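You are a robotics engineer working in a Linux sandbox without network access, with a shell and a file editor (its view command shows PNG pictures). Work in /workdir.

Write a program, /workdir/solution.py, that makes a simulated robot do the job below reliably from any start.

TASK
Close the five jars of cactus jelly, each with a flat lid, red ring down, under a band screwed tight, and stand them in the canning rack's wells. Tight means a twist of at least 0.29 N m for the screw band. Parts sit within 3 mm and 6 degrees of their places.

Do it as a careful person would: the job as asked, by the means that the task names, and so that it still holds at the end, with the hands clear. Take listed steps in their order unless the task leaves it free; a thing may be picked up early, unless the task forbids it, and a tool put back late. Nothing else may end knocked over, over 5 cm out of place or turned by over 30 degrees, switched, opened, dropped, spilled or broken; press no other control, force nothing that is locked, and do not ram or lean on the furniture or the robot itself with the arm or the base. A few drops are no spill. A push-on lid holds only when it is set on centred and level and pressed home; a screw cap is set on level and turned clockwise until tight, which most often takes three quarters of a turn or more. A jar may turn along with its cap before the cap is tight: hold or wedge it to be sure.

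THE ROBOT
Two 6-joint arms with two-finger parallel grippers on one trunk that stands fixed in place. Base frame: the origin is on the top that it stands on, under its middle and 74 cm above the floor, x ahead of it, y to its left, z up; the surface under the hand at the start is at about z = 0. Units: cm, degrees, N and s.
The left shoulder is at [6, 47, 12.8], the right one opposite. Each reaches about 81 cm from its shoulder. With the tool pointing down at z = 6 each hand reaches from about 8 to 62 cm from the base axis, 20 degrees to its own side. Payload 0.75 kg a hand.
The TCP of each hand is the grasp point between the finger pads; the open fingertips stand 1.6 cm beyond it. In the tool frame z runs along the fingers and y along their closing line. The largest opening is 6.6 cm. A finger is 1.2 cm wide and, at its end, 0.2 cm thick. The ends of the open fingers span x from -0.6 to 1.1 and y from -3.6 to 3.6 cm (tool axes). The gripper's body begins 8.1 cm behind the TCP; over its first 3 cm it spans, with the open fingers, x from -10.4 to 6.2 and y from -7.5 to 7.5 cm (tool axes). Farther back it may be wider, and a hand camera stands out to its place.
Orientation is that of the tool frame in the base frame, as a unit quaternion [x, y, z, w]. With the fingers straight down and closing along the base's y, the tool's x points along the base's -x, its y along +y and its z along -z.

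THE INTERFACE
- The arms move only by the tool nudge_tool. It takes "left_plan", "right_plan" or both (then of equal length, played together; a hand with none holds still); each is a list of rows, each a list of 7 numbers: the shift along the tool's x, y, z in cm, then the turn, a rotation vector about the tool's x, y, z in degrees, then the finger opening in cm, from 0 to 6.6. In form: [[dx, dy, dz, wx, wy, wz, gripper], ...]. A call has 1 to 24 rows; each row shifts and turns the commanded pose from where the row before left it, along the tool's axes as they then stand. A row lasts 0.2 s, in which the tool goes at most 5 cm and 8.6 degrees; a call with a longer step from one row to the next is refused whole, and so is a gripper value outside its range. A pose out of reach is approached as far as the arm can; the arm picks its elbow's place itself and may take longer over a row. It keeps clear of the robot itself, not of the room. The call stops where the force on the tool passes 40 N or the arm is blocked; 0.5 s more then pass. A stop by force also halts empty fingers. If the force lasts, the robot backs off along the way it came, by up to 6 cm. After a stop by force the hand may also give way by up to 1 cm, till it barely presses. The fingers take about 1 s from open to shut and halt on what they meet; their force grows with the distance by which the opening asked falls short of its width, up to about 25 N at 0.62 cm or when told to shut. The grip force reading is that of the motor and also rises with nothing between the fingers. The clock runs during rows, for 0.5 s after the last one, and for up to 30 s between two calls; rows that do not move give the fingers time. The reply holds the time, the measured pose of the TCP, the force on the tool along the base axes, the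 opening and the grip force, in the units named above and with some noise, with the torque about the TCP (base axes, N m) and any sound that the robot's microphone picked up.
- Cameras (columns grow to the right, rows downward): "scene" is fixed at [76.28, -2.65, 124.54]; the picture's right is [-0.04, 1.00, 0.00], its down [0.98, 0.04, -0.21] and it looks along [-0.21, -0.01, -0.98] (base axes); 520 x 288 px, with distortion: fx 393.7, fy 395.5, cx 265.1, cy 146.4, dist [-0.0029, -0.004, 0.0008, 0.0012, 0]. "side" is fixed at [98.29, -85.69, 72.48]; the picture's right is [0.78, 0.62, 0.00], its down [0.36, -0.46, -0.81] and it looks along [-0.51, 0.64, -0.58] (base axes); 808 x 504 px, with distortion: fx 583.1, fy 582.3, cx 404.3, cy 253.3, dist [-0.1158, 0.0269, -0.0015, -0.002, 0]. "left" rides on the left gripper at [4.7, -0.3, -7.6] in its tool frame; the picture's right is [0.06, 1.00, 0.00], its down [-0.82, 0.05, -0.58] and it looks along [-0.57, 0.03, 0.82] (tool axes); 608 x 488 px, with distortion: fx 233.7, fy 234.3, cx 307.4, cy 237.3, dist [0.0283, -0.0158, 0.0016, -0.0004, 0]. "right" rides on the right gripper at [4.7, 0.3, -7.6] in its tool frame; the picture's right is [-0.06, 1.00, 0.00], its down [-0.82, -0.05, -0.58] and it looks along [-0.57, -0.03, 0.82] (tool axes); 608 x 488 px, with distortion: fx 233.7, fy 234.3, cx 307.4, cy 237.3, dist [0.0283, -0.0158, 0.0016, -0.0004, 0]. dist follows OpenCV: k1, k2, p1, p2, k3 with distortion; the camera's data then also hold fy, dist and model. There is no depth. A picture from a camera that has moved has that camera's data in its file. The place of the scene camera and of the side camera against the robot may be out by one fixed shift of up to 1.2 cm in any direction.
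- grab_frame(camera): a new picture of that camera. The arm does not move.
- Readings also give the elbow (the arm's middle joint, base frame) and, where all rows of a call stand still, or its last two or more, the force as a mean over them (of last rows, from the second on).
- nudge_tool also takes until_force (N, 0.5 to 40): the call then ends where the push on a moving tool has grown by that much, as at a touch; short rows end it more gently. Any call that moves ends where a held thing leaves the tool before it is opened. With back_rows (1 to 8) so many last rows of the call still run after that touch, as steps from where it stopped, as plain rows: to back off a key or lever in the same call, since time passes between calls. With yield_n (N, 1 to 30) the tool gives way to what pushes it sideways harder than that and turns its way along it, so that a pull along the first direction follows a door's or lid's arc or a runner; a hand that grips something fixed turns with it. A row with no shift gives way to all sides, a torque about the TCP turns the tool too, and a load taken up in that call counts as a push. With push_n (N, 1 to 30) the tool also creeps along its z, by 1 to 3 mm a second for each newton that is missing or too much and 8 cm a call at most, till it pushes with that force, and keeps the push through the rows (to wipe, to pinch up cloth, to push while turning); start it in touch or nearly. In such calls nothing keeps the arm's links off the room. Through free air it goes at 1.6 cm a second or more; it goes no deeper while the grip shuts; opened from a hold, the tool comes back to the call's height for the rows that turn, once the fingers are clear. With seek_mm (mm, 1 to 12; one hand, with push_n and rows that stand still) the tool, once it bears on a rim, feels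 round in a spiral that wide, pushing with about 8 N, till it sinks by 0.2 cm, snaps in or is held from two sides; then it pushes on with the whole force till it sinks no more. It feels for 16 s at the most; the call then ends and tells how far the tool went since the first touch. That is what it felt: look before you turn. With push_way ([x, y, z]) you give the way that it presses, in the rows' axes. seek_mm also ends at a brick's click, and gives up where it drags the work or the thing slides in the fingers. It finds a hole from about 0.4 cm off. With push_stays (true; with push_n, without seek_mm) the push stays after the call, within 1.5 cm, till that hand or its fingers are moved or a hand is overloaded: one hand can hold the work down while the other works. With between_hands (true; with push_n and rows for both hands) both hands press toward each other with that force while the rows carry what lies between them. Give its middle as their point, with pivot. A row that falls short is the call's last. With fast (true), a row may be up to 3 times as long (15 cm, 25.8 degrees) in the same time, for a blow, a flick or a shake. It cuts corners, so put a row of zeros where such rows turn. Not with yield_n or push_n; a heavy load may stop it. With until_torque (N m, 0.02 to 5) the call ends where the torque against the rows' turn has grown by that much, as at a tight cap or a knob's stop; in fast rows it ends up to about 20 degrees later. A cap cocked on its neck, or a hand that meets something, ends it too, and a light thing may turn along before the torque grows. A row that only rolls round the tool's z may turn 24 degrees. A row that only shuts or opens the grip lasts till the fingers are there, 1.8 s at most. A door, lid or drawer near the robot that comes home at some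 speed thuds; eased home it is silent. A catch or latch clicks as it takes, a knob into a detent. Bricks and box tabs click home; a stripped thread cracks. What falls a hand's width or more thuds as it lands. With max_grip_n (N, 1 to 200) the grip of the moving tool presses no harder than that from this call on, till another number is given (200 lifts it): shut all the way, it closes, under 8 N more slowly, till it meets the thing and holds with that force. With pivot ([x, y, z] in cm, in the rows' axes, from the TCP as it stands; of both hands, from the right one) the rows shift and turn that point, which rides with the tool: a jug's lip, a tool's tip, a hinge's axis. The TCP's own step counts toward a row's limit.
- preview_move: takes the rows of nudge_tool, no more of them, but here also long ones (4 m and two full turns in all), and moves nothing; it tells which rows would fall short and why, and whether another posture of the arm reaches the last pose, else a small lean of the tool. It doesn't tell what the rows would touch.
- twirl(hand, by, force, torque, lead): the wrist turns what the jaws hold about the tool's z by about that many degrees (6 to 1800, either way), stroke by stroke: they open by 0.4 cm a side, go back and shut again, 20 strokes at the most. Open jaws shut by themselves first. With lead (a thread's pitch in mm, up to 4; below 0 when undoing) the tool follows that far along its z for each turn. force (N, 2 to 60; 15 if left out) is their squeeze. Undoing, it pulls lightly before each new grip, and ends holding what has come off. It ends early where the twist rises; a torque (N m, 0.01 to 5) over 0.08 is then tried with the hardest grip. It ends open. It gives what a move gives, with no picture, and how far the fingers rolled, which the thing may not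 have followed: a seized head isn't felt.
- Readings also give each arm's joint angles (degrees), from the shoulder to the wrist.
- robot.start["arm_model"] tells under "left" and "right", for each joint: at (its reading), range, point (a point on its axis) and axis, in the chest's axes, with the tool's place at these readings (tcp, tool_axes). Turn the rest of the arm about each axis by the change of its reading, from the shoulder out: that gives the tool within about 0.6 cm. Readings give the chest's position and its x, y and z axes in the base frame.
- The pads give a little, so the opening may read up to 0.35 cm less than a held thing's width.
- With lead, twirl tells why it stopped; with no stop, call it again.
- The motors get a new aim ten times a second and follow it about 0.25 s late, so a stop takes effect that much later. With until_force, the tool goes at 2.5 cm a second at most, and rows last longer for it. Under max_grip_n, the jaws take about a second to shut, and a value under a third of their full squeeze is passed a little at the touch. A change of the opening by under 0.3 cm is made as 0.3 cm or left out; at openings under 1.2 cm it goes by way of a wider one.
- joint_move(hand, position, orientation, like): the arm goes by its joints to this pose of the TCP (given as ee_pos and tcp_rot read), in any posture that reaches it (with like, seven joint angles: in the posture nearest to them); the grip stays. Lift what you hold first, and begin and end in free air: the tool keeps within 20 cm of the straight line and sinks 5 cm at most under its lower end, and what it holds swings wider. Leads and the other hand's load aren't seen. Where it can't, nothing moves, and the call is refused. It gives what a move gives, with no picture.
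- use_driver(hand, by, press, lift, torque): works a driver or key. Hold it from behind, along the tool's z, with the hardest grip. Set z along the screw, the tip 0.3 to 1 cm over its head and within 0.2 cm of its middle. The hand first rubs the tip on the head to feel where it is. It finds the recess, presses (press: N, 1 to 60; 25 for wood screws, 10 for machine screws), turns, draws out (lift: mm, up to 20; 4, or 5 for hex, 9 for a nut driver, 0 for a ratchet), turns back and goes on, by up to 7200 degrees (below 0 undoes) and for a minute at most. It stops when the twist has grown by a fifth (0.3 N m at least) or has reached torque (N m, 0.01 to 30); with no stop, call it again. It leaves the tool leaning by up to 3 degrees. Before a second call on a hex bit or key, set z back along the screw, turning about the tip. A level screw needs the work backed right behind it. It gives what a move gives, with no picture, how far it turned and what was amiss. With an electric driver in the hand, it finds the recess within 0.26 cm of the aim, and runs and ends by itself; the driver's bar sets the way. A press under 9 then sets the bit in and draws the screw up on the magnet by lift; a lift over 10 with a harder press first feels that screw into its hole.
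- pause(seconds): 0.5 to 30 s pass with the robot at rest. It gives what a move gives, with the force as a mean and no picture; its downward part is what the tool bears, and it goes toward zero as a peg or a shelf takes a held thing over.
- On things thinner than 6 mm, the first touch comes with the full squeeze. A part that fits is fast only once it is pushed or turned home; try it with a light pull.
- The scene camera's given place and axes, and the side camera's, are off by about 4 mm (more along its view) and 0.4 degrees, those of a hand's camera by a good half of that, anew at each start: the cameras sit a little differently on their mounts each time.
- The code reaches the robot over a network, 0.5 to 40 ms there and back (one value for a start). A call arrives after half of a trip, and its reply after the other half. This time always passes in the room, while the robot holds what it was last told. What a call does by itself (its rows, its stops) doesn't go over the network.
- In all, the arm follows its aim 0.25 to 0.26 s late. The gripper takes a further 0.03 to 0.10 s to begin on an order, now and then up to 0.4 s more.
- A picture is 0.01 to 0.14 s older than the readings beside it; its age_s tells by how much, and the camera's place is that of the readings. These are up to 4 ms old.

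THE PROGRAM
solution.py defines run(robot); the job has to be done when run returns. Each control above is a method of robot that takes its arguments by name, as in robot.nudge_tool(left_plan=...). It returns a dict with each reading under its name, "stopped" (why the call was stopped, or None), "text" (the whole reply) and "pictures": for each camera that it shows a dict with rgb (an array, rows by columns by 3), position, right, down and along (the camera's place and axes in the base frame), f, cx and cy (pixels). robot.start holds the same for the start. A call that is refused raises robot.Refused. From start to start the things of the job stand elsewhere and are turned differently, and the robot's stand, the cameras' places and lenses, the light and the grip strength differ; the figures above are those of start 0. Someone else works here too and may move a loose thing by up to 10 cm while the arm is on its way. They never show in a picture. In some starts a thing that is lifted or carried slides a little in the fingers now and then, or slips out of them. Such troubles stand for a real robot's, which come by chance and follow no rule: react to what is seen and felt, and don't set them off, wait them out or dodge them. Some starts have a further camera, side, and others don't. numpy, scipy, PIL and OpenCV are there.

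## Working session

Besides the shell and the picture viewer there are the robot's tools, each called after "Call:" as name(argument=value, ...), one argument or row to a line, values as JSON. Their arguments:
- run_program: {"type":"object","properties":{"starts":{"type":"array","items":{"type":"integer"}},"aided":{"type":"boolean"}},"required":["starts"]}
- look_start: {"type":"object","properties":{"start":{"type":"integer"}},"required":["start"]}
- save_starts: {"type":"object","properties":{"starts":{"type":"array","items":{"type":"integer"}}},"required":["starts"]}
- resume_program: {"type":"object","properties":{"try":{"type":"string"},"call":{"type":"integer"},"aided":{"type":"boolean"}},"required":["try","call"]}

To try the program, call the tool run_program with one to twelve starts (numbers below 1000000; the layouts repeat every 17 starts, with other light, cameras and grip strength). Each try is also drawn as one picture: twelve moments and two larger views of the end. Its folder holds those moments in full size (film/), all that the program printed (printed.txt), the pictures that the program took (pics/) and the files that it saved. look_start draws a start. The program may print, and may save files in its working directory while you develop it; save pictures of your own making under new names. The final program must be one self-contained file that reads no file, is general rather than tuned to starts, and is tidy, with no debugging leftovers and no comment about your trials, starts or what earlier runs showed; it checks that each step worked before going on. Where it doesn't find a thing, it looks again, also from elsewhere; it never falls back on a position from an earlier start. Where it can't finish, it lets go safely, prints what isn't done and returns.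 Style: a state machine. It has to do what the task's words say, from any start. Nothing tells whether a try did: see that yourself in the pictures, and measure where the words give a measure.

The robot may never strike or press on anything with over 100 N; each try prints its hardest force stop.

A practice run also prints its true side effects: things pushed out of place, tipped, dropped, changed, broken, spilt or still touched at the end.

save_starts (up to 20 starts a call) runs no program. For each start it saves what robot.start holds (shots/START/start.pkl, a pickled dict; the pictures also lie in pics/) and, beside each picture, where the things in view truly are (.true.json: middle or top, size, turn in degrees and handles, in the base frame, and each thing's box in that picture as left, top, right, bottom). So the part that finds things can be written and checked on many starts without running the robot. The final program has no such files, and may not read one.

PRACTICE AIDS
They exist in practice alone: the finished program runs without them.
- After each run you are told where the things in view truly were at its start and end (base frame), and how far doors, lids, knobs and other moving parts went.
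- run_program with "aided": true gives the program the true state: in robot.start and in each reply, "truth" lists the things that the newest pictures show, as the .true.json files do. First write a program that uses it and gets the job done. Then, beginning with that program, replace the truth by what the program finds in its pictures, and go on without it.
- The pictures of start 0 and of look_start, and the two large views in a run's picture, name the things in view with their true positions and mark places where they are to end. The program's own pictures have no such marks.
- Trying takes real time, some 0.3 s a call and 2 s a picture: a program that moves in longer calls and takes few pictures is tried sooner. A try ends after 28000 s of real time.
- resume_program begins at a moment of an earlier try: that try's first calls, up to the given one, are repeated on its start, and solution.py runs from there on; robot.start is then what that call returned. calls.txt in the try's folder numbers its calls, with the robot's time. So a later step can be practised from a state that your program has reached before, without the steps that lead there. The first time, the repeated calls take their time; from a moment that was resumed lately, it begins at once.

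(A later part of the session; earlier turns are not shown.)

```bash
cd /workdir && sed -n 515,860p src/f_job.py
```

```text
        if apart(room.rack.origin, goal.origin) > DRAW_BY / 2:
            raise Trouble("the rack has not come along")
        return self.next_step

    def next_step(self):
        """Goes on with the jar in work, or else makes room for the next one and fetches it."""
        if self.work:
            return self.find_work if self.work.lost else self.inspect_closed_jar if self.work.tight else self.inspect_station
        if len(self.stowed) == WELLS:
            return self.finish
        for jar in sorted(self.loose("lying jar"), key=lambda jar: -jar.middle[1]):
            if not self.loose("jar") or jar.middle[1] > self.room.rack.origin[1] - RACK_RADIUS - 7:
                return partial(self.stand_up, jar)
        if not self.loose("jar"):
            return self.look_for_jars
        if self.left.held and self.left.held.kind == "band":
            return self.put_aside
        for band in self.bands_near(self.station):
            if not self.left.held:
                return partial(self.take_band, band, self.put_aside)
        crowded = any(apart(lid.centre, self.station) < 14 for lid in self.loose("lid"))
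        return self.take_lid if crowded and not self.left.held else self.take_jar

    def set_down(self, arm, spot):
        """Stands what an arm holds on a spot and takes the hand away. Gives the part as it then stands."""
        def top(r):
            return spot - UP * ((np.vstack([arm.held.outline(), FINGER]) - arm.held.centre) @ r[2]).min()

        kind, r = arm.held.kind, self.carrying_attitude(arm, spot)
        arm.travel(arm.held.centre, top(r) + 3 * UP, r)
        if kind != "closed jar" and self.measure_hold(arm, arm.look()):
            r = self.carrying_attitude(arm, spot)
        arm.put(arm.held.centre, top(r) + 0.6 * UP, r, step=0.8, exact=0.2)
        arm.put(arm.held.centre, top(r) + (0.1 - 0.09 * arm.load) * UP, step=0.25, learn=False)
        self.leave(arm, spot)
        return Part(kind, spot + BULK[kind][1] * UP)

    def leave(self, arm, spot=None):
        """Lets go of what has been set down, and takes the fingers off it the way they came."""
        held, load, ahead = arm.held, arm.load, unit(cross(arm.aim[1][:, 1], UP))
        if load:
            arm.load = 0.0
            arm.shift(0.1 * UP, learn=False)
        arm.let_go(2.0 if held.kind == "band" else OPEN)
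        if held.kind == "closed jar":
            arm.shift(0.2 * ahead + 0.2 * UP, step=0.3, exact=0.2)
        if held.kind == "lid":
            arm.shift(-min(0.4, arm.pose[0][2] + arm.pose[1][2] @ HEEL - self.room.floor(arm.pose[0])) * UP, step=0.3, learn=False)
        arm.shift(1.5 * (ahead if held.kind == "lid" else UP), step=0.5, learn=False)
        arm.shift((3.8 if held.kind == "closed jar" else 3.2) * UP, step=0.9)
        if held.kind != "band" and arm.fingers(5.6, force=LID_SQUEEZE) > 5.9:
            arm.held, arm.load = held, load
            if load:
                arm.fingers(5.0)
            raise Trouble(f"the {held.kind} has stayed in the fingers")
        if load:
            self.place_work(spot)
            arm.open()

    def put_aside(self):
        self.room.learn(self.set_down(self.make_way_for(self.left), self.free_spot(self.left)))
        return self.next_step

    # ------------------------------------------------------------ the open jar

    def look_for_jars(self):
        self.search(self.right)
        if not self.loose("jar") and not self.loose("lying jar"):
            self.lose(Part("jar", self.room.board.origin))
        return self.next_step

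    def arms_by_distance(self, place):
        return sorted(self.arms, key=lambda arm: apart(arm.shoulder, place))

    def places_to_look(self):
        """Where the jar in work was last, where the scene camera sees jelly that no known jar holds, and the whole top."""
        last = at_height(self.work.centre, 4)
        yield self.arms_by_distance(last)[0], last
        for arm in (self.busy, *self.arms):
            arm.park()
        shot = self.scene()
        shot.origin, shot.axes = self.room.scene_pose
        self.room.hide_card(shot)
        for jar in (*self.stowed.values(), *self.loose("jar"), *self.loose("lying jar")):
            shot.hide(jar.outline(), 1)
        for patch in sorted(jelly_patches(shot, 80), key=partial(apart, last))[:3]:
            yield self.arms_by_distance(patch)[0], patch
        places = sorted([last, *box((22, 62), (-54, 54), (4, 4), 20)], key=partial(apart, last))
        for arm in self.arms_by_distance(last):
            yield from ((arm, place) for place in places if 25 < apart(place, arm.shoulder) < 64)

    def find_work(self):
        """The jar in work has fallen or has been moved."""
        jar, kind = self.work, "lying closed jar" if self.work.strokes else "lying jar"
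        self.room.forget(*self.loose("lying closed jar"))
        for arm, place in self.places_to_look():
            if not (shot := self.make_way_for(arm).try_view(place, 25, 8, yaw=self.change)):
                continue
            top = self.top_in(shot, np.inf)
            log("look", arm.hand, place, top and (top.kind, top.centre, top.lean, top.quality, top.shown))  # DEV
            if top and (top.kind != "jar" or top.lean < 7):
                jar.top = top.kind
                self.place_work(top.centre)
                return self.next_step
            taken = [*self.stowed.values(), *self.loose("lying jar")]
            for fallen in [Part(kind, top.centre, top.normal)] if top else self.lying_in(shot, kind, taken):
                tell(self, "found", fallen)  # DEV
                self.room.forget(jar)
                self.work = jar if jar.strokes else None
                self.room.learn(fallen)
                return partial(self.stand_up, fallen) if self.work else self.next_step
        raise Trouble("the jar in work is not found")

    def examine_lying(self, shot, jar, reach):
        found = locate_lying(shot, jar, self.room.floor(jar.middle), reach)
        tell(self, "lying", found)  # DEV
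        turned = Part(jar.kind, found.foot, -found.normal)
        if not seen_well(found, 0.33) or reach > 1 and jar.normal[2] < 0.3 and mouth_shows(shot, found) < mouth_shows(shot, turned):
            self.lose(jar)
            raise Trouble("the fallen jar is not where it was")
        self.room.forget(jar)
        return self.room.learn(found)

    def stand_up(self, jar):
        """A hand takes a fallen jar by its neck if that is bare and has room round it, or else by its body."""
        arms = self.arms_by_distance(jar.middle)
        if arms[0].held:
            return self.put_aside
        self.make_way_for(arms[0]).open()
        jar = self.examine_lying(arms[0].view(jar.middle - 3 * heading(arms[0].facing(jar.middle)), 22, 3, yaw=self.change), jar, 2.0)
        for arm, (grips, state) in itertools.product(arms, self.ways_to_take(jar)):
            with arm.unladen(OPEN):
                has_room = any(self.room_for(arm, jar, grip) > 0 for grip in grips(jar))
            if has_room:
                return self.put_aside if arm.held else partial(state, arm, jar)
        return partial(self.push_clear, jar)

    def ways_to_take(self, jar):
        """The kinds of grip that suit a fallen jar, each with the state that uses it."""
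        return [(mouth_grips, self.raise_by_neck)] * (jar.kind == "lying jar") + [(body_grips, self.take_by_body)] * (jar.lean > 80)

    def gain_by(self, push):
        """What a push is worth: the room round the jar afterwards and in the grips on it, unless it has lain there before."""
        jar, in_grips = push.outcome(self.room.floor), [-3.0]
        for arm, (grips, _) in itertools.product(self.arms, self.ways_to_take(jar)):
            with arm.unladen(OPEN):
                in_grips += [self.room_for(arm, jar, grip, [push.jar]) for grip in list(grips(jar))[::2]]
        around = self.room.distance(jar.outline(), [push.jar])
        repeats = sum(max(apart(jar.centre, before.centre), apart(jar.foot, before.foot)) < 1.7 for before in self.pushed_from)
        return min(around, 0.3) + 0.05 * min(around, 5.0) + 0.6 * min(max(in_grips), 1.5) - repeats

    def push_clear(self, jar):
        """A fallen jar that leaves the fingers no room is pushed to where there is more."""
        options = []
        for push in pushes_on(jar):
            gain = self.gain_by(push)
            for arm in self.arms:
                with arm.unladen(0.0):
                    for grip in push.grips(arm.facing(jar.middle)):
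                        beside = arm.room_at(arm.posture(PAD, jar.centre + grip.stops[1], grip.r))
                        gap = min(self.room_for(arm, jar, grip), beside + 0.4, 1.0)
                        options.append((gap > 0, gain + 0.3 * gap, arm, grip, push))
            log("push", push.way, push.along, "gain %.2f" % gain, max((option[:2] for option in options if option[4] is push)))  # DEV
        has_room, _, arm, grip, push = max(options, key=lambda option: option[:2])
        if not has_room or len(self.pushed_from) >= MOST_PUSHES:
            self.lose(jar)
            raise Trouble("no hand has room at the fallen jar")
        if arm.held:
            return self.put_aside
        self.make_way_for(arm).fingers(0.0)
        above, *sweep = jar.centre + grip.stops
        arm.travel(PAD, above, grip.r, exact=0.2)
        self.pushed_from.append(jar)
        self.lose(jar)
        for at, step in zip(sweep, (0.6, 0.15, 0.6)):
            arm.put(PAD, at, step=step, learn=step > 0.2)
            log("pushed", arm.hand, arm.pose[0] + arm.pose[1] @ PAD - at, arm.read("contact_force"))  # DEV
        self.lose(push.outcome(self.room.floor))
        return self.find_work

    def raise_by_neck(self, arm, jar):
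        """The jar is held lightly and swivels as its neck is raised. Then it is gripped hard and lifted."""
        self.make_way_for(arm).open()
        grip = self.best_grip(arm, [jar], mouth_grips)[1]
        arm.travel(WAIST, jar.centre - 3.5 * jar.normal * jar.lean / 90 - 7.5 * grip.r[:, 2], grip.r, exact=0.15)
        jar = self.examine_lying(arm.look(), jar, 1.0)
        grip = self.best_grip(arm, [jar], mouth_grips)[1]
        above, *stops, lifted = jar.centre + grip.stops + self.change / 60 * grip.r[:, 1]
        log("grip", to_vector(grip.r @ attitude(bearing(jar.normal)).T), self.room_for(arm, jar, grip))  # DEV
        arm.put(WAIST, above, grip.r, step=1.0)
        for at, exact in zip(stops, (0.06, 0.08, None, None)):
            arm.put(WAIST, at, step=0.35, exact=exact)
            log("at", arm.pose[0] + arm.pose[1] @ WAIST - at, arm.read("contact_force"), arm.q)  # DEV
        self.lose(jar)
        if arm.fingers(5.0, force=SWIVEL_SQUEEZE) < 5.8:
            raise Trouble("the fingers have missed the jar's neck")
        self.room.forget(self.work)
        for at in stops[4:]:
            arm.put(WAIST, at, step=0.4, learn=False)
            log("w", arm.width, arm.read("finger_force"), arm.pose[0] + arm.pose[1] @ WAIST - at)  # DEV
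        arm.fingers(4.5)
        axis = attitude(0.0, RAISED_SLANT)[2]
        arm.hold(Part("jar", WAIST + size(grip.offset) * axis, axis).moved(*arm.pose), JAR_WEIGHT)
        arm.put(WAIST, lifted, step=0.5, learn=False)
        self.check_hold(arm)
        return partial(self.bring_jar, arm, True)

    def take_by_body(self, arm, jar):
        self.make_way_for(arm).open()
        grip = self.best_grip(arm, [jar], body_grips)[1]
        log("grip", to_vector(attitude(bearing(jar.normal)).T @ grip.r), (grip.stops[0] - grip.offset) @ jar.normal, self.room_for(arm, jar, grip))  # DEV
        arm.travel(BLADE, jar.centre + grip.stops[0], grip.r, exact=0.12)
        jar = self.examine_lying(arm.look(), jar, 1.0)
        *behind, halfway, along, middle = jar.centre + grip.stops[1:] + self.change / 150 * grip.r[:, 1]
        for at, step in zip(behind, (0.7, 0.35)):
            arm.put(BLADE, at, step=step, exact=0.06)
        arm.put(BLADE, halfway, step=0.35, exact=0.12)
        foot = locate(arm.look(), "jar's foot", jar.foot, -jar.normal, 0.9, 0.6, 5.0)
        log("foot", (foot.centre - jar.foot) @ turn(UP, bearing(jar.normal)), foot.quality, foot.shown)  # DEV
        tell(self, "    ", jar)  # DEV
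        if not seen_well(foot, 0.25):
            arm.put(BLADE, behind[-1], step=0.5)
            raise Trouble("the fingers have pushed the lying jar along")
        for at in (along, middle):
            arm.put(BLADE, at, step=0.35)
        if arm.fingers(5.0) < 5.9:
            raise Trouble("the fingers have missed the lying jar")
        tell(self, "gripped", jar, True)  # DEV
        self.room.forget(jar)
        self.work = self.work or Work(jar.middle)
        arm.hold(Part("closed jar" if self.work.strokes else "jar", jar.centre, jar.normal), JAR_WEIGHT)
        arm.shift(3 * UP, step=0.6)
        return partial(self.bring_jar, arm)

    def upend(self, arm, spot):
        """Sets a jar that is held across the fingers on the edge of its foot, and lets it swivel upright round that edge."""
        def grips(_):
            for pitch, off in itertools.product((56, 62, 50), YAWS):
                grip = Grip(BLADE, -BODY_GRIP * UP, attitude(arm.facing(spot) + off, pitch))
                edge, slant = 3.0 * grip.ahead - height * UP, angle_between(grip.r @ held.normal, UP)
                arc = [edge + turn(grip.r[:, 1], slant * k / 3) @ (grip.offset - edge) for k in (3, 2, 1, 0)]
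                grip.stops = [arc[0] + 2.5 * UP, *arc, arc[-1] + 3.3 * grip.r[:, 2], arc[-1] + 3.3 * grip.r[:, 2] + 7.5 * UP]
                yield grip

        held, height = arm.held, BULK[arm.held.kind][1]
        jar = Part(held.kind, spot + height * UP)
        with arm.unladen():
            grip = self.best_grip(arm, [jar], grips)[1]
        above, *arc, beyond_it, clear = jar.centre + grip.stops
        arm.travel(BLADE, above, grip.r, exact=0.2)
        tell(self, "slanted", arm.carried, True)  # DEV
        arm.put(BLADE, arc[0] - 0.3 * UP, step=0.35, learn=False)
        arm.load = 0.0
        arm.fingers(5.0, force=SWIVEL_SQUEEZE)
        for at in arc[1:]:
            arm.put(BLADE, at - 0.2 * UP, step=0.3, learn=False)
            log("swivel", arm.pose[0] + arm.pose[1] @ BLADE - at, arm.read("contact_force"), arm.width, arm.read("finger_force"))  # DEV
            tell(self, "swivel", jar, True)  # DEV
        arm.let_go()
        self.place_work(spot)
        arm.put(BLADE, beyond_it, step=0.4, learn=False)
        arm.put(BLADE, clear, step=0.6)
        tell(self, "upright", jar, True)  # DEV

    def take_jar(self):
        arm = self.make_way_for(self.right)
        rooms = {pitch: min(self.room_to_deliver(arm, self.station, pitch), BERTH) for pitch in (45, 40, 50, 55, 60)}
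        pitches = sorted(rooms, key=lambda pitch: -rooms[pitch])[:3]

        def grips(jar):
            return [grip for pitch in pitches for grip in neck_grips(arm.facing(jar.centre) + self.change, pitch)]

        arm.open()
        jar = self.best_grip(arm, self.waiting_jars(), grips)[0]
        shot = arm.view(jar.centre, 18, 22, yaw=self.change)
        self.notice(shot, ("jar",))
        jar, grip = self.best_grip(arm, [self.examine(shot, self.room.at(jar))], grips)
        arm.travel(WAIST, jar.centre - 2 * grip.ahead + 4 * UP, grip.r, exact=0.15)
        jar = self.examine(arm.look(), jar, 1.2)
        arm.put(WAIST, jar.centre + 1.7 * UP, step=0.7, exact=0.06)
        arm.put(WAIST, jar.centre + 0.3 * UP, step=0.35, exact=0.1)
        arm.put(WAIST, jar.centre + grip.offset, step=0.3)
        log("at", arm.pose[0] + arm.pose[1] @ WAIST - jar.centre - grip.offset, arm.read("contact_force"))  # DEV
        if arm.fingers(5.0) < 5.8:
            raise Trouble("the fingers have missed the jar's neck")
        self.room.forget(jar)
        self.work = Work(jar.centre)
        arm.hold(Part("jar", jar.centre), JAR_WEIGHT)
        arm.shift(3 * UP, step=1.0)
        self.check_hold(arm)
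        return partial(self.bring_jar, arm)

    def bring_jar(self, arm, back=False):
        """Stands a jar on the station, or back on the board where the right hand can't take it there."""
        across, self.pushed_from = arm.held.normal[2] > -0.2, []
        back = arm is self.right and (back or across or self.work.strokes)
        spot = self.free_spot(arm) if back else self.station
        if across:
            self.upend(arm, spot)
        else:
            self.set_down(arm, spot)
        if not back and not self.work.strokes:
            self.setbacks = 0
        return self.next_step

    # ------------------------------------------------------------ closing it

    def inspect_station(self):
        """Sees how far the jar in work has got, and whether the last part sits right."""
        arm, jar = self.make_way_for(self.left), self.work
        if not arm.held:
            arm.open()
        top, shot = self.top_of_work(arm)
        off = apart(top.centre, jar.centre)
        if off > 3 or top.kind == "jar" and top.lean > 7:
            self.place_work(top.centre, lost=top.lean > 7)
            return self.next_step
        rise = top.centre[2] - jar.centre[2]
        if KINDS.index(top.kind) > KINDS.index(jar.top):
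            self.setbacks = 0
        jar.top, held = top.kind, arm.held and arm.held.kind
        if top.kind == "jar":
            rim = self.room.floor(top.centre) + JAR_HEIGHT
            jar.centre = top.centre if abs(top.centre[2] - rim) < 0.4 and top.lean < 3 else locate(
                shot, "jar", on_plane(shot, top.centre, rim), UP, 0.6, 0.3, 2.0).centre
            return {None: self.take_lid, "lid": self.set_lid}.get(held, self.put_aside)
        if top.kind == "lid":
            if rise < 0.3 and off < 0.8:
                jar.centre, off = at_height(top.centre, jar.centre[2]), 0.0
            if off < 0.3 and top.lean < 4:
                return {None: self.take_band, "band": self.set_band}.get(held, self.put_aside)
            return self.put_aside if held else partial(self.nudge_lid if off > 0.3 and self.setbacks < 3 else self.take_lid, top)
        if held:
            return self.put_aside
        bare = colour_shares(shot, top.centre, top.normal, [0.6, 1.4, 2.1])[0] > 0.15
        if not jar.strokes and (bare or top.lean > 6 or off > 0.8):
            return partial(self.take_band, top)
        jar.centre = at_height(top.centre, jar.centre[2])
        if rise > 0.75:
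            jar.tight, jar.twists = False, []
        return self.inspect_closed_jar if jar.tight else partial(self.tighten, top)

    def choose(self, kind, part, grips):
        """The given part, or else the loose one nearest to the station, and a grip on it."""
        self.make_way_for(self.left).open()
        if part is None and not self.loose(kind):
```

```bash
cd /workdir && sed -n 995,1190p src/f_job.py
```

```text
            arm.shift(1.6 * UP, step=0.5, learn=False)
        raise Trouble("the band catches on the lid")

    def tighten(self, band):
        """One stroke of the wrist. Where the fingertips have slid on a band that is down, they take a firmer hold."""
        jar = self.work
        if jar.strokes >= MOST_STROKES:
            jar.tight, self.slack_bands = True, self.slack_bands + 1
            return self.inspect_closed_jar
        down = jar.strokes > 0 and band.centre[2] - jar.centre[2] < 0.65
        jar.wedged = down and not jar.wedged and (len(jar.twists) > 2 or jar.strokes > 3)
        stroke = (WedgedStroke if jar.wedged else Stroke)(self.left, band, jar, self.feel, 15 if down else 30)
        stroke.press()
        stroke.turn()
        stroke.lift()
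        log("twists" + " wedged" * jar.wedged, np.array(jar.twists), self.feel.free_twist, self.feel.offset)  # DEV
        jar.tight = twist_of(jar.twists) > TIGHT + 0.03
        if jar.tight:
            print(f"Band {len(self.stowed) + 1} has taken a twist of {twist_of(jar.twists):.2f} N m.")
        return self.inspect_station

    # ------------------------------------------------------------ standing it in the rack

    def take_closed_jar(self, well, arm, pitch):
        self.tried.append((well, arm, pitch))
        self.make_way_for(arm).open()
        self.check_rack(arm, well)
        jar = self.work.closed
        grip = self.best_grip(arm, [jar], lambda jar: root_grips(arm.facing(jar.centre), pitch), (self.work, self.room.rack))[1]
        self.lift_closed_jar(arm, grip, pitch)
        return partial(self.stow, arm, well, pitch)

    def right_closed_jar(self):
        """A closed jar that leans is taken along its own axis, from whichever side has room, and stood up."""
        jar, stops = self.work.closed, ((0.0, 0.0), (0.0, 5.0), (-6.0, 10.0))
        ways = [(arm, grip, pitch) for arm, pitch, yaw in itertools.product(self.arms, (44, 32, 54), range(0, 360, 72))
                for grip in root_grips(yaw, pitch, jar.normal, stops)]
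        rooms = [min(self.room_for(arm, jar, grip, [self.work]), BERTH) - 0.3 * self.tried.count((arm, pitch)) for arm, grip, pitch in ways]
        arm, grip, pitch = ways[int(np.argmax(rooms))]
        log("askew", arm.hand, pitch, grip.r[:, 2], max(rooms))  # DEV
        if max(rooms) < -0.4:
            self.room.forget(self.work)
            return partial(self.push_clear, self.room.learn(Part("lying closed jar", jar.centre, jar.normal)))
        self.tried.append((arm, pitch))
        self.make_way_for(arm).open()
        self.lift_closed_jar(arm, grip, pitch)
        return partial(self.bring_jar, arm)

    def lift_closed_jar(self, arm, grip, pitch):
        jar = self.work.closed
        up, clear = jar.normal, max(jar.normal @ grip.r @ (ROOT - PAD), 0.0)
        for back, rise, reach, spare in ((6.0, 5.0, 2.0, []), (0.07 * (pitch - 30), max(2.5, 0.15 * pitch - 6.8), 0.8, [self.work])):
            arm.travel(ROOT, jar.centre - back * grip.ahead + (clear + rise) * up, grip.r, spare, exact=0.15)
            band = locate(arm.look(), "band", jar.centre, up, reach, 0.4 * reach, 2.0)
            log("closed", band.centre - jar.centre, "q %.2f %.2f" % (band.quality, band.shown))  # DEV
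            if not seen_well(band):
                raise Trouble("the closed jar is not where it was")
            jar.centre = band.centre
        arm.put(ROOT, jar.centre + (clear + 0.3) * up, step=0.7, exact=0.06)
        arm.put(ROOT, jar.centre + 0.3 * up, step=0.35, exact=0.1)
        arm.put(ROOT, jar.centre + grip.offset, step=0.3)
        log("at", arm.pose[0] + arm.pose[1] @ ROOT - jar.centre - grip.offset, arm.read("contact_force"))  # DEV
        if not 5.9 < arm.fingers(5.0) < 6.5:
            log("w", arm.width)  # DEV
            raise Trouble("the fingers have missed the closed jar")
        self.room.forget(self.work)
        arm.hold(jar, JAR_WEIGHT)
        arm.held.centre -= EY * arm.held.centre[1]
        arm.shift(4.2 * unit(up + UP), step=0.6)

    def check_rack(self, arm, well):
        """Measures the rack from where the hand will come to this well; if it has been moved, finds it again."""
        room, free = self.room, [k for k in range(WELLS) if k not in self.stowed]
        for distance, pitch, yaw in ((19, 35, 0), (22, 40, 15), (16, 45, -15)):
            shot = arm.view(wells_of(room.rack)[well], distance, pitch, yaw=yaw + self.change)
            for jar in (self.work, *self.stowed.values()):
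                shot.hide_ahead(jar.outline(), 3)
            wells = wells_in(shot, room.rack, free)
            if well in wells or len(wells) > 2:
                break
        else:
            self.move_rack(find_rack(arm.view(at_height(room.rack.origin, WELL_HEIGHT), 30, 20), room.rack, 11.0))
            raise Trouble("the well is not where it was")
        before = wells_of(room.rack)[well]  # DEV
        self.move_rack(rack_through({k: ring.centre for k, ring in wells.items()},
                                    [ring.quality * (2 if k == well else 1) for k, ring in wells.items()], room.rack))
        log("well", well, wells_of(room.rack)[well], "moved", wells_of(room.rack)[well] - before, well in wells and wells[well].centre - wells_of(room.rack)[well], {k: round(float(w.quality), 2) for k, w in wells.items()})  # DEV

    def move_rack(self, rack):
        self.room.rack = rack
        for well, jar in self.stowed.items():
            jar.centre = self.jar_in(well).centre

    def stow(self, arm, well, pitch):
        """The jar hides its ring from the camera, so the hand feels whether it goes in, and tries beside if not."""
        ring, foot = wells_of(self.room.rack)[well], arm.held.foot
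        with arm.unladen():
            grip = self.best_grip(arm, [self.jar_in(well)], lambda jar: root_grips(arm.facing(ring), pitch), [self.room.rack])[1]
        arm.travel(foot, ring + 3.2 * UP, levelled(grip.r, arm.held), exact=0.25)
        for ahead, aside in ((0.1, 0), (0.6, 0), (-0.35, 0), (0.1, 0.55), (0.1, -0.55), (1.1, 0)):
            beside = ahead * grip.ahead + aside * cross(UP, grip.ahead)
            arm.put(foot, ring + beside + 0.8 * UP, step=0.5, exact=0.07)
            arm.put(foot, ring + beside - 1.5 * UP, step=0.3, learn=False)
            if -0.7 < arm.carried.foot[2] - ring[2] < -0.3:
                arm.shift(-0.7 * UP, step=0.3, learn=False)
            log("probe", beside, "foot", arm.carried.foot - ring, "F", arm.read("contact_force"), arm.width)  # DEV
            if arm.carried.foot[2] < ring[2] - 0.7:
                break
            if arm.carried.foot[2] > ring[2] + 0.5:
                raise Trouble("something is in the way above the ring")
            arm.put(foot, ring + beside + 0.8 * UP, step=0.5, learn=False)
        else:
            raise Trouble("the jar does not go into its ring")
        spot = at_height(ring + beside + np.clip(arm.carried.foot - ring - beside, -0.2, 0.2), RACK_FLOOR)
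        arm.put(foot, spot - 0.2 * UP, step=0.3, learn=False)
        log("down", arm.carried.foot - spot, "F", arm.read("contact_force"))  # DEV
        self.leave(arm, spot)
        return self.inspect_closed_jar

    def inspect_closed_jar(self):
        """Sees where the closed jar stands. Once it is in its well, looks over the station for the next."""
        band = self.top_of_work(self.busy)[0]
        self.work.normal = band.normal if band.lean > 6 else UP
        self.work.centre = band.centre - (CLOSED_HEIGHT - JAR_HEIGHT) * self.work.normal
        if band.lean > 6:
            self.setbacks += 1
            return self.right_closed_jar if self.setbacks <= MOST_SETBACKS else self.finish
        stands_in = next((well for well in range(WELLS) if apart(band.centre, self.jar_in(well).centre) < 1.0
                          and abs(band.centre[2] - self.jar_in(well).centre[2]) < 0.5), None)
        well, arm, pitch = self.plan(self.work.closed, stands_in)[0][1:]
        if well != stands_in:
            return partial(self.take_closed_jar, well, arm, pitch)
        self.stowed[well] = self.room.learn(self.jar_in(well))
        self.work, self.tried, self.setbacks = None, [], 0
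        if len(self.stowed) < WELLS:
            self.notice(self.busy.view(self.station, 26, 20), ("lid", "band"))
        return self.next_step

    # ------------------------------------------------------------ troubles, and the end

    def recover(self, trouble):
        print("Trouble:", trouble)
        self.troubles, self.setbacks = self.troubles + 1, self.setbacks + 1
        if HALT: return None  # DEV
        if self.troubles > MOST_TROUBLES + 3 or self.setbacks > MOST_SETBACKS + 3:
            for arm in self.arms:
                arm.release()
            return self.report
        return self.regroup

    def regroup(self):
        """Gets the hands clear, finds out what they still hold, and picks the job up from there."""
        for arm in self.arms:
            if arm.held and not arm.gripping:
                if arm.held.kind not in ("lid", "band") and self.work:
                    self.place_work(arm.carried.middle, lost=True)
                arm.held, arm.load = None, 0.0
            arm.withdraw()
        given_up = self.troubles > MOST_TROUBLES or self.setbacks > MOST_SETBACKS
        for arm in self.arms:
            if arm.held and arm.held.kind not in ("lid", "band"):
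                self.work = self.work or Work(arm.carried.centre)
                arm.load = JAR_WEIGHT
                return partial(self.bring_jar, arm, self.setbacks > 2)
        if self.left.held and (given_up or self.setbacks > 3):
            return self.put_aside
        if given_up:
            return self.finish
        if self.station is None:
            return self.survey
        return self.next_step if self.work and (self.work.lost or self.work.tight) else self.take_stock

    def take_stock(self):
        if self.work:
            self.work.top = self.top_of_work(self.make_way_for(self.left))[0].kind
        for arm in self.arms:
            self.search(arm)
        return self.next_step

    def finish(self):
        if self.left.held:
            self.put_aside()
        for arm in (self.busy, *self.arms):
            arm.park()
        return self.report

    def report(self):
        undone = WELLS - len(self.stowed)
        print(f"Not done: {undone} of the jars do not stand closed in the rack." if undone else "All jars stand closed in the rack.")
        if self.slack_bands:
            print(f"Not done: {self.slack_bands} of the bands did not reach the twist that counts as tight.")


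class Feel:
    """What turning loose bands has shown: the twist that friction takes, and how far a band's axis is from where it is seen."""
```

```bash
cd /workdir && cat src/c_arm.py | sed -n 1,500p | grep -v "^$" | cut -c1-190 | sed -n 95,430p
```

```text
            chains = {q: self.true_chain(np.array(q)) for q in {sighting[0] for sighting in self.sightings}}
            basis, rows, misfits = np.eye(count + 3 * len(keys)), [], []
            for q, key, _, eye, centre, normal in self.sightings:
                p, r, points, axes = chains[q]
                at, up, sight, column = p + r @ centre, r @ normal, r @ (centre - eye), count + 3 * keys.index(key)
                row, weight = np.zeros((5, len(basis))), np.eye(5) / 0.05
                row[:3, :count] = np.c_[self.jacobian(at, points, axes)[:3], np.eye(3), r, cross(r.T, at - p).T * RADIAN]
                row[3:, :count] = np.c_[cross(axes, up).T, np.zeros((3, 6)), cross(r.T, up).T][:2] * RADIAN
                row[:3, column:column + 3] = -np.eye(3)
                far = max(size(sight), 15)
                weight[:3, :3] = np.vstack([spokes(unit(sight), 4)[:2] / (0.0025 * far), unit(sight) / (0.0007 * far ** 2)])
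                rows.append(weight @ row)
                misfits.append(weight @ np.r_[places.setdefault(key, at) - at, -up[:2]])
            rows = np.vstack([*rows, (basis[count:] / spread[:, None])[given]])
            misfits = np.concatenate([*misfits, ((expected - np.concatenate([places[key] for key in keys])) / spread)[given]])
            weighted, prior = rows.T / (1 + (misfits / slack) ** 2), basis[:count] / ERROR_SPREAD[:, None]
            step = np.linalg.solve(weighted @ rows + prior.T @ prior, weighted @ misfits - prior.T @ (self.error / ERROR_SPREAD))
            self.error = self.error + step[:count]
            places = {key: places[key] + shift for key, shift in zip(keys, step[count:].reshape(-1, 3))}
        self.fitness = np.median(np.abs(misfits[:5 * len(self.sightings)].reshape(-1, 5)), 0)  # DEV
        return places
class Arm:
    """Moves one hand by true poses, making up for the joints' friction, and takes its pictures."""
    slipped = False  # DEV
    def __init__(self, link, hand, room):
        self.link, self.hand, self.room, self.model = link, hand, room, Linkage(link.robot.start, hand)
        self.shoulder, self.opening, self.load, self.held = self.model.points[1], OPEN, 0.0, None
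        self.known, self.camera_errors = (None, None), []
        self.astray = self.slipped = False
        self.restart()
    def read(self, name):
        return np.array(self.link.reading[f"{self.hand}_{name}"])
    @property
    def q(self):
        if self.known[0] is not self.link.reading:
            self.known = self.link.reading, self.model.angles(self.link.reading, self.hand)
        return self.known[1]
    @property
    def pose(self):
        return self.model.true_chain(self.q)[:2]
    @property
    def width(self):
        return float(self.read("gripper_width"))
    @property
    def carried(self):
        return self.held.moved(*self.pose)
    @property
    def gripping(self):
        return not self.slipped and self.width > max(self.opening + 0.08, 0.3)
    def touches(self, part):
        """Whether both fingers bear on a part that is given in the tool frame."""
        face = np.vstack([np.linspace([x, 0, TIP_Z], [1.9 * x - 0.5, 0.16, 0], 4) for x in (TIP_FRONT, 0.4, TIP_BACK)])
        return all(-1.3 < part.distance((face + EY * self.width / 2) * [1, side, 1]).min() < 0.35 for side in (1, -1))
    def hold(self, part, load=0.0):
        p, r = self.pose
        self.held, self.load, self.slipped = part.moved(-r.T @ p, r.T), load, False
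    @contextmanager
    def unladen(self, opening=None):
        """For plans that are to leave what is held out of account, or need another opening."""
        before = self.held, self.opening
        self.held, self.opening = None, self.opening if opening is None else opening
        try:
            yield
        finally:
            self.held, self.opening = before
    def restart(self):
        """After a stop the robot's command is where the tool stands."""
        self.command, self.bias, self.aim, self.anchor = self.model.chain(self.q)[:2], np.zeros(6), self.pose, PAD
    def facing(self, p):
        return bearing(np.asarray(p) - self.shoulder)
    def play(self, rows, **options):
        for first in range(0, len(rows), 24):
            plan = [[float(v) for v in row] for row in rows[first:first + 24]]
            reply = self.link.call("nudge_tool", **{self.hand + "_plan": plan}, **options)
            self.astray = self.astray or any("out of reach" in name for name in reply)
            if any("out of reach" in name for name in reply): print("  !", self.link.count, [v for k, v in reply.items() if "reach" in k])  # DEV
            if reply["stopped"]: print("  ! stop", self.link.count, [l for l in reply["text"].split("\n") if l.startswith(self.hand + "_") and l[len(self.hand) + 1] in "ecg" or ":" not in l[
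            if reply["stopped"]:
                self.slipped = self.slipped or "left the tool" in reply["stopped"]
                self.restart()
                raise Trouble(reply["stopped"].split(";")[0])
    def send(self, commands):
        """Commands one set of joint angles after the other."""
        rows = []
        for command in commands:
            (p0, r0), (p, r) = self.command, self.model.chain(command)[:2]
            spin = to_vector(r0.T @ r)
            n = int(max(1, np.ceil(size(p - p0) / 4.9), np.ceil(size(spin) / 8.5)))
            rows += [[*((r0 @ to_matrix(spin * i / n)).T @ (p - p0) / n), *(spin / n), self.opening] for i in range(n)]
            self.command = p, r
        self.play(rows)
    def lead(self, q, way, push=0.0):
        """How far the joints' command has to be ahead for them to move this way and push down with this force."""
        p, r, points, axes = self.model.chain(q)
        levers = [self.model.jacobian(at, points, axes)[2] / RADIAN / 100 for at in (p, points[2], points[4], p - 10 * r[:, 2])]
        torque = levers[0] * (self.load - push)
        burden = np.eye(6)[1] * (sum(levers[1:]) + 0.12 * torque)
        sag = 1.25 * burden + 0.9 * np.eye(6)[1] + SOFTNESS * torque * [1, 0.35, 1, 1, 1, 1]
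        return self.bias + sag + way * (BACKLASH + 0.5 * np.abs(burden))
    def track(self, path, learn=True):
        """Follows joint angles; each joint is led by its backlash, in the way that it is moving."""
        path = np.vstack([self.q, path])
        ways = np.clip(np.diff(path, axis=0) * (len(path) - 1) / 0.06, -1, 1)
        commands = [q + self.lead(q, way) for q, way in zip(path, np.vstack([ways[0], ways]))]
        self.send(commands[int(len(ways) == 1):])
        if learn:
            miss = path[-1] - self.q
            self.bias = np.clip(self.bias + (abs(ways[-1]) > 0.9) * np.where(abs(miss) > 0.25, 0.8, 0.5) * miss, -2.5, 2.5)
    def line(self, q, point, at, r, step, spin_step=6.0):
        """The postures that take a point of the tool from where it is in a posture straight to a place."""
        p0, r0 = self.model.true_chain(q)[:2]
        spin, first, path = to_vector(r0.T @ r), p0 + r0 @ point, []
        n = int(max(1, np.ceil(size(at - first) / step), np.ceil(size(spin) / spin_step)))
        for share in np.arange(1, n + 1) / n:
            axes = r0 @ to_matrix(spin * share)
            q, miss = self.model.solve(first + share * (at - first) - axes @ point, axes, q, point)
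            if miss > (1.2 if share == 1 else 2.0):
                raise Trouble(f"the {self.hand} hand does not reach {at.round()}")
            path.append(q)
        return path
    def put(self, point, at, r=None, step=2.0, spin_step=6.0, exact=None, learn=True):
        """Takes a point of the tool straight to a place, and to within exact cm if that is given."""
        r = self.aim[1] if r is None else r
        self.track(self.line(self.q, point, at, r, step, spin_step), learn)
        self.aim, self.anchor = (at - r @ point, r), point
        if exact:
            self.settle(point, exact)
    def room_along(self, point, poses, spare):
        """The least room and ease on straight lines from here through these places and attitudes."""
        path = [self.q]
        try:
            for at, r in poses:
                path += self.line(path[-1], point, at, r, 2.5, 8.0)
        except Trouble:
            return -np.inf
        return min(min(self.room_at(q, spare), self.ease(q)) for q in path[1:])
    def shift(self, by, **options):
        self.put(self.anchor, self.aim[0] + self.aim[1] @ self.anchor + by, **options)
    def settle(self, point, exact):
        """Trims the pose with as few joints as will do, since each joint that moves lands a little off."""
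        weight, before = 1 / np.repeat([0.03, 0.4], 3), np.inf
        for _ in range(5):
            p, r, points, axes = self.model.true_chain(self.q)
            goal_p, goal_r = self.model.true_chain(self.model.solve(*self.aim, self.q, point)[0])[:2]
            misfit = np.r_[goal_p + goal_r @ point - p - r @ point, to_vector(goal_r @ r.T)]
            if size(misfit[:3]) < exact and size(misfit[3:]) < 1 or size(misfit[:3]) > max(0.3, 0.85 * before):
                return
            before, choices = size(misfit[:3]), []
            for base, shoulder, elbow, roll in itertools.product((0, 1), repeat=4):
                rows = self.model.jacobian(p + r @ point, points, axes) * weight[:, None] * [base, shoulder, elbow, 1, 1, roll]
                step = np.linalg.solve(rows.T @ rows + 0.3 * np.eye(6), rows.T @ (misfit * weight))
                cost = size(rows @ step - misfit * weight) ** 2 + size(0.08 * rows) ** 2 + 0.3 * step @ step
                choices.append((cost, step))
            self.track([self.q + min(choices, key=lambda choice: choice[0])[1]])
    def posture(self, point, at, r, near=None):
        """Joint angles, with elbow and wrist both bent, that put a point of the tool at a place; None if there are none."""
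        if near is None:
            base = self.model.zero[0] + self.model.axes[0, 2] * (self.facing(at) - self.facing(self.model.tool[0]))
            near = [base, 10, 80, 0, max(90 - angle_between(r[:, 2], -UP), 45), 0]
        q, miss = self.model.solve(at - r @ point, r, near, point)
        return q if miss < 0.25 and q[4] > 8 else None
    @staticmethod
    def ease(q):
        """How far a posture is from a straight elbow, a straight wrist and the end of the roll, on the scale of room."""
        return min(0.1 * (q[2] - 28), 0.13 * (q[4] - 6), 0.1 * (169 - abs(q[5])))
    def bulk(self, q):
        """Points that fill the arm's links, the hand and what it holds."""
        p, r, points, axes = self.model.true_chain(q)
        finger, elbow = FINGER + [0, self.opening / 2, 0], points[2] + (self.shoulder - points[1]) / 2
        tool = np.vstack([PALM, finger, finger * [1, -1, 1], *([self.held.outline()] if self.held else [])])
        links = [start + shape @ np.array([unit(end - start), axes[1], cross(unit(end - start), axes[1])])
                 for start, end, shape in ((self.shoulder, elbow, UPPER_ARM), (elbow, points[4], FOREARM))]
        return np.vstack([p + tool @ r.T, *links])
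    def room_at(self, q, spare=()):
        if q is None:
            return -np.inf
        points, mount = self.bulk(q), Part("arm's foot", self.shoulder + 4 * UP)
        return min(self.room.distance(points, spare), mount.distance(points[:len(PALM)]).min())
    def raised(self, q, level):
        """The posture lifted till the hand is above a level, and drawn in as far as keeps the elbow bent and off the card."""
        (p, r), rise = self.model.true_chain(q)[:2], level - self.bulk(q)[:-len(UPPER_ARM) - len(FOREARM), 2].min()
        wanted, options = min(self.room.card_distance(self.bulk(q)) - 0.1, BERTH), [(-np.inf, q)]
        for pull in (0.0, 0.3, 0.6, 1.0) if rise > 0 else ():
            lifted = self.posture(np.zeros(3), p + rise * (UP - pull * heading(self.facing(p))), r, q)
            if lifted is not None:
                options.append((min(self.room.card_distance(self.bulk(lifted)), wanted) + min(self.ease(lifted) - 1, 0), lifted))
                if options[-1][0] == wanted:
                    break
        return max(options, key=lambda option: option[0])[1]
    def stages(self, q0, q1, step):
        """Into how many steps of this length the move between two postures falls."""
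        (p0, r0), (p1, r1) = self.model.true_chain(q0)[:2], self.model.true_chain(q1)[:2]
        spin = max(size(to_vector(r0.T @ r1)), np.abs(q1 - q0).max())
        return int(np.ceil(max(size(p1 - p0) / step, spin / (1.8 * step))))
    def between(self, a, b):
        return np.linspace(a, b, self.stages(a, b, 2.5) + 1)
    def detour(self, start, goal, spare):
        """A level way round what stands between two postures, nearer to the shoulder or farther out; None if there is none."""
        least, ways = min(LOW_BERTH, self.room_at(start, spare), self.room_at(goal, spare)) - 0.05, [(0.0, [start])]
        for q in np.linspace(start, goal, int(self.stages(start, goal, 9.0)) + 2)[1:]:
            (p, r), reached = self.model.true_chain(q)[:2], []
            stops = [goal] if np.allclose(q, goal) else [
                self.posture(PAD, p + r @ PAD - pull * heading(self.facing(p)), turn(UP, off) @ r, q)
                for pull, off in itertools.product(range(-9, 25, 3), (0, 22, -22))]
            for stop in stops:
                if stop is not None and self.ease(stop) > 0.3 and self.room_at(stop, spare) > least:
                    options = sorted(((cost + size(stop - way[-1]) ** 2, way) for cost, way in ways), key=lambda option: option[0])
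                    free = ((cost, [*way, stop]) for cost, way in options[:6]
                            if all(self.room_at(on, spare) > least for on in self.between(way[-1], stop)[1:-1]))
                    reached += itertools.islice(free, 1)
            ways = reached
            if not ways:
                return None
        return ways[0][1]
    def route(self, start, goal, spare):
        """The lowest way between two postures that has room, as the postures at its corners. Glass goes round rather than over."""
        routes = []
        for level, around in [(0.0, False), (4.0, False), (6.2, False), *[(6.2, True)] * bool(self.load),
                              *((level, False) for level in (9.0, 12.2, 13.2, 17.0, 22.0, 29.0))]:
            ends = [self.raised(start, level), self.raised(goal, level)]
            corners = [start, *(around and self.detour(*ends, spare) or ends), goal]
            gaps = np.array([self.room_at(q, spare) for a, b in zip(corners, corners[1:]) for q in self.between(a, b)])
            steps = 0.3 * np.arange(len(gaps)) - 0.3
            wanted = np.minimum(LOW_BERTH - 0.1 if self.load else BERTH, np.minimum(gaps[0] + steps, gaps[-1] + steps[::-1]) - 0.1 * around)
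            routes.append((np.min(gaps - wanted), corners))
            if routes[-1][0] >= 0:
                break
        spare_room, corners = max(routes, key=lambda route: route[0])
        if self.load: log("route", level, around, len(corners), "%.2f" % spare_room)  # DEV
        if spare_room < 0: print("  ! tight route", self.hand, round(spare_room, 2))  # DEV
        if spare_room < -BERTH:
            raise NoWay(f"there is no free way for the {self.hand} arm")
        return corners
    def travel(self, point, at, r, spare=(), exact=None):
        """Takes a point of the tool to a place, round what is in the way, starting and stopping gently."""
        goal = self.posture(point, at, r)
        if goal is None:
            raise Trouble(f"the {self.hand} hand does not reach {at.round()}")
        if self.astray:
            self.astray = False
            self.link.call("joint_move", hand=self.hand, position=self.read("ee_pos").tolist(),
                           orientation=self.read("tcp_rot").tolist(), like=self.read("joint angles").tolist())
            self.restart()
        corners = self.route(self.q, goal, spare)
        for a, b in zip(corners, corners[1:]):
            count = self.stages(a, b, 2.0 if self.load else 3.5)
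            stops = np.linspace(a, b, int(np.ceil(count / 19)) + 1)
            for first, last in zip(stops, stops[1:]):
                speeds = np.r_[0.3, 0.7, np.ones(int(np.ceil(count / (len(stops) - 1))) - 1), 0.6, 0.25]
                self.track(first + np.outer(np.cumsum(speeds) / speeds.sum(), last - first))
        self.aim, self.anchor = (at - r @ point, r), point
        if exact:
            self.settle(point, exact)
    def try_view(self, place, distance, pitch, roll=0.0, yaw=0.0, study_fingers=False):
        """A picture of a place from this distance; the hand leans and turns otherwise where it must."""
        aside = np.copysign(0.5 * distance + 1.5, -self.held.centre[1] - 1) if self.held else 0.0
        point = np.array([4.7 - 0.14 * distance, aside, 0.99 * distance - 7.6])
        for off, more in itertools.product((0, 20, -20), (0, 7, 14, -7, 21, 28, -14, 35, 42, -21)):
            r = attitude(self.facing(place) + yaw + off, pitch + more, roll)
            if self.room_at(self.posture(point, place, r)) > 0.5 * BERTH:
                with suppress(NoWay):
                    self.travel(point, place, r)
                    shot = self.look(study_fingers)
                    if self.held:
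                        shot.hide(self.carried.outline(), 4)
                    return shot
    def view(self, place, *pose, **options):
        shot = self.try_view(place, *pose, **options)
        if not shot:
            raise Trouble(f"the {self.hand} camera gets no view of {place.round()}")
        return shot
    def park(self):
        """Draws the hand back above the arm's own side of the top."""
        at = at_height(self.shoulder, 24.0) + 30.0 * EX
        if size(self.pose[0] - at) > 5:
            self.travel(PAD, at, attitude(0.0, 15.0))
    def fingers(self, *openings, force=200.0):
        self.opening = openings[-1]
        self.play([[0, 0, 0, 0, 0, 0, opening] for opening in openings], max_grip_n=force)
        return self.width
    def open(self):
        """The gripper leaves out small changes, so from a light grip it opens by way of a narrower aim."""
        for detour, force in (([], 200.0), ([OPEN - 0.5], 4.0), ([OPEN - 0.5], 200.0)):
            if self.opening < OPEN or self.width < OPEN - 0.06 or self.read("finger_force") > 2.5:
                self.fingers(*detour, OPEN, force=force)
    def let_go(self, opening=OPEN):
        self.held, self.load = None, 0.0
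        if opening < OPEN:
            self.fingers(opening)
        else:
            self.open()
    def withdraw(self):
        """Lifts the hand off whatever it was at."""
        p, r = self.aim = self.pose
        if not self.held:
            self.let_go(OPEN if self.opening > 3 else 2.6)
        if p[2] < 15 or self.room_at(self.q) < 1:
            ways = [[(p + r @ WAIST + 4.5 * UP, turn(r[:, 1], -more) @ r)] for more in (0, 5, 10)]
            way = max(ways, key=lambda way: min(self.room_along(WAIST, way, [self.room.rack, *self.room.parts]), 0.8))
            with suppress(Trouble):
                self.put(WAIST, *way[0], step=0.7, learn=False)
    def release(self):
        """The last resort: what is held is lowered till it touches, and let go."""
        with suppress(Trouble):
            if self.held:
                down = 2.0 * self.pose[1][2]
                self.play([[*-down, 0, 0, 0, self.opening]] * int(self.pose[0][2] / 2), until_force=15.0)
        with suppress(Trouble):
            self.let_go(OPEN if self.opening > 3 else 2.6)
            self.play([[0, 0, -2.0, 0, 0, 0, self.opening]] * 3)
    def look(self, study_fingers=False):
        """A picture of the hand camera, placed in the true frame."""
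        shot = Shot(self.link.call("grab_frame", camera=self.hand)["pictures"][self.hand])
        p, r = self.model.chain(self.q)[:2]
        shot.move(-r.T @ p, r.T)
        shot.q = self.q
        if study_fingers:
            self.camera_errors.append(camera_error(shot, *finger_edges(self.width), (14, 9, 5, 3, 2)))
        best = sorted(self.camera_errors, key=lambda error: -error[2])[:5]
        shot.origin = shot.origin + (np.median([error[0] for error in best], 0) if best else 0)
        shot.hide_fingers(np.zeros(3), np.eye(3), self.width)
        shot.tool = np.zeros(3), np.eye(3)
        self.place(shot)
        keep(self, shot)  # DEV
        return shot
    def place(self, shot):
        """Puts a shot where the newest calibration has it."""
        (p0, r0), (p, r) = shot.tool, self.model.true_chain(shot.q)[:2]
        shot.move(p - r @ r0.T @ p0, r @ r0.T)
        shot.tool = p, r
    def note(self, shot, key, place, seen):
        p, r = shot.tool
        self.model.sightings.append((tuple(shot.q), key, place, (shot.origin - p) @ r, (seen.centre - p) @ r, seen.normal @ r))
```

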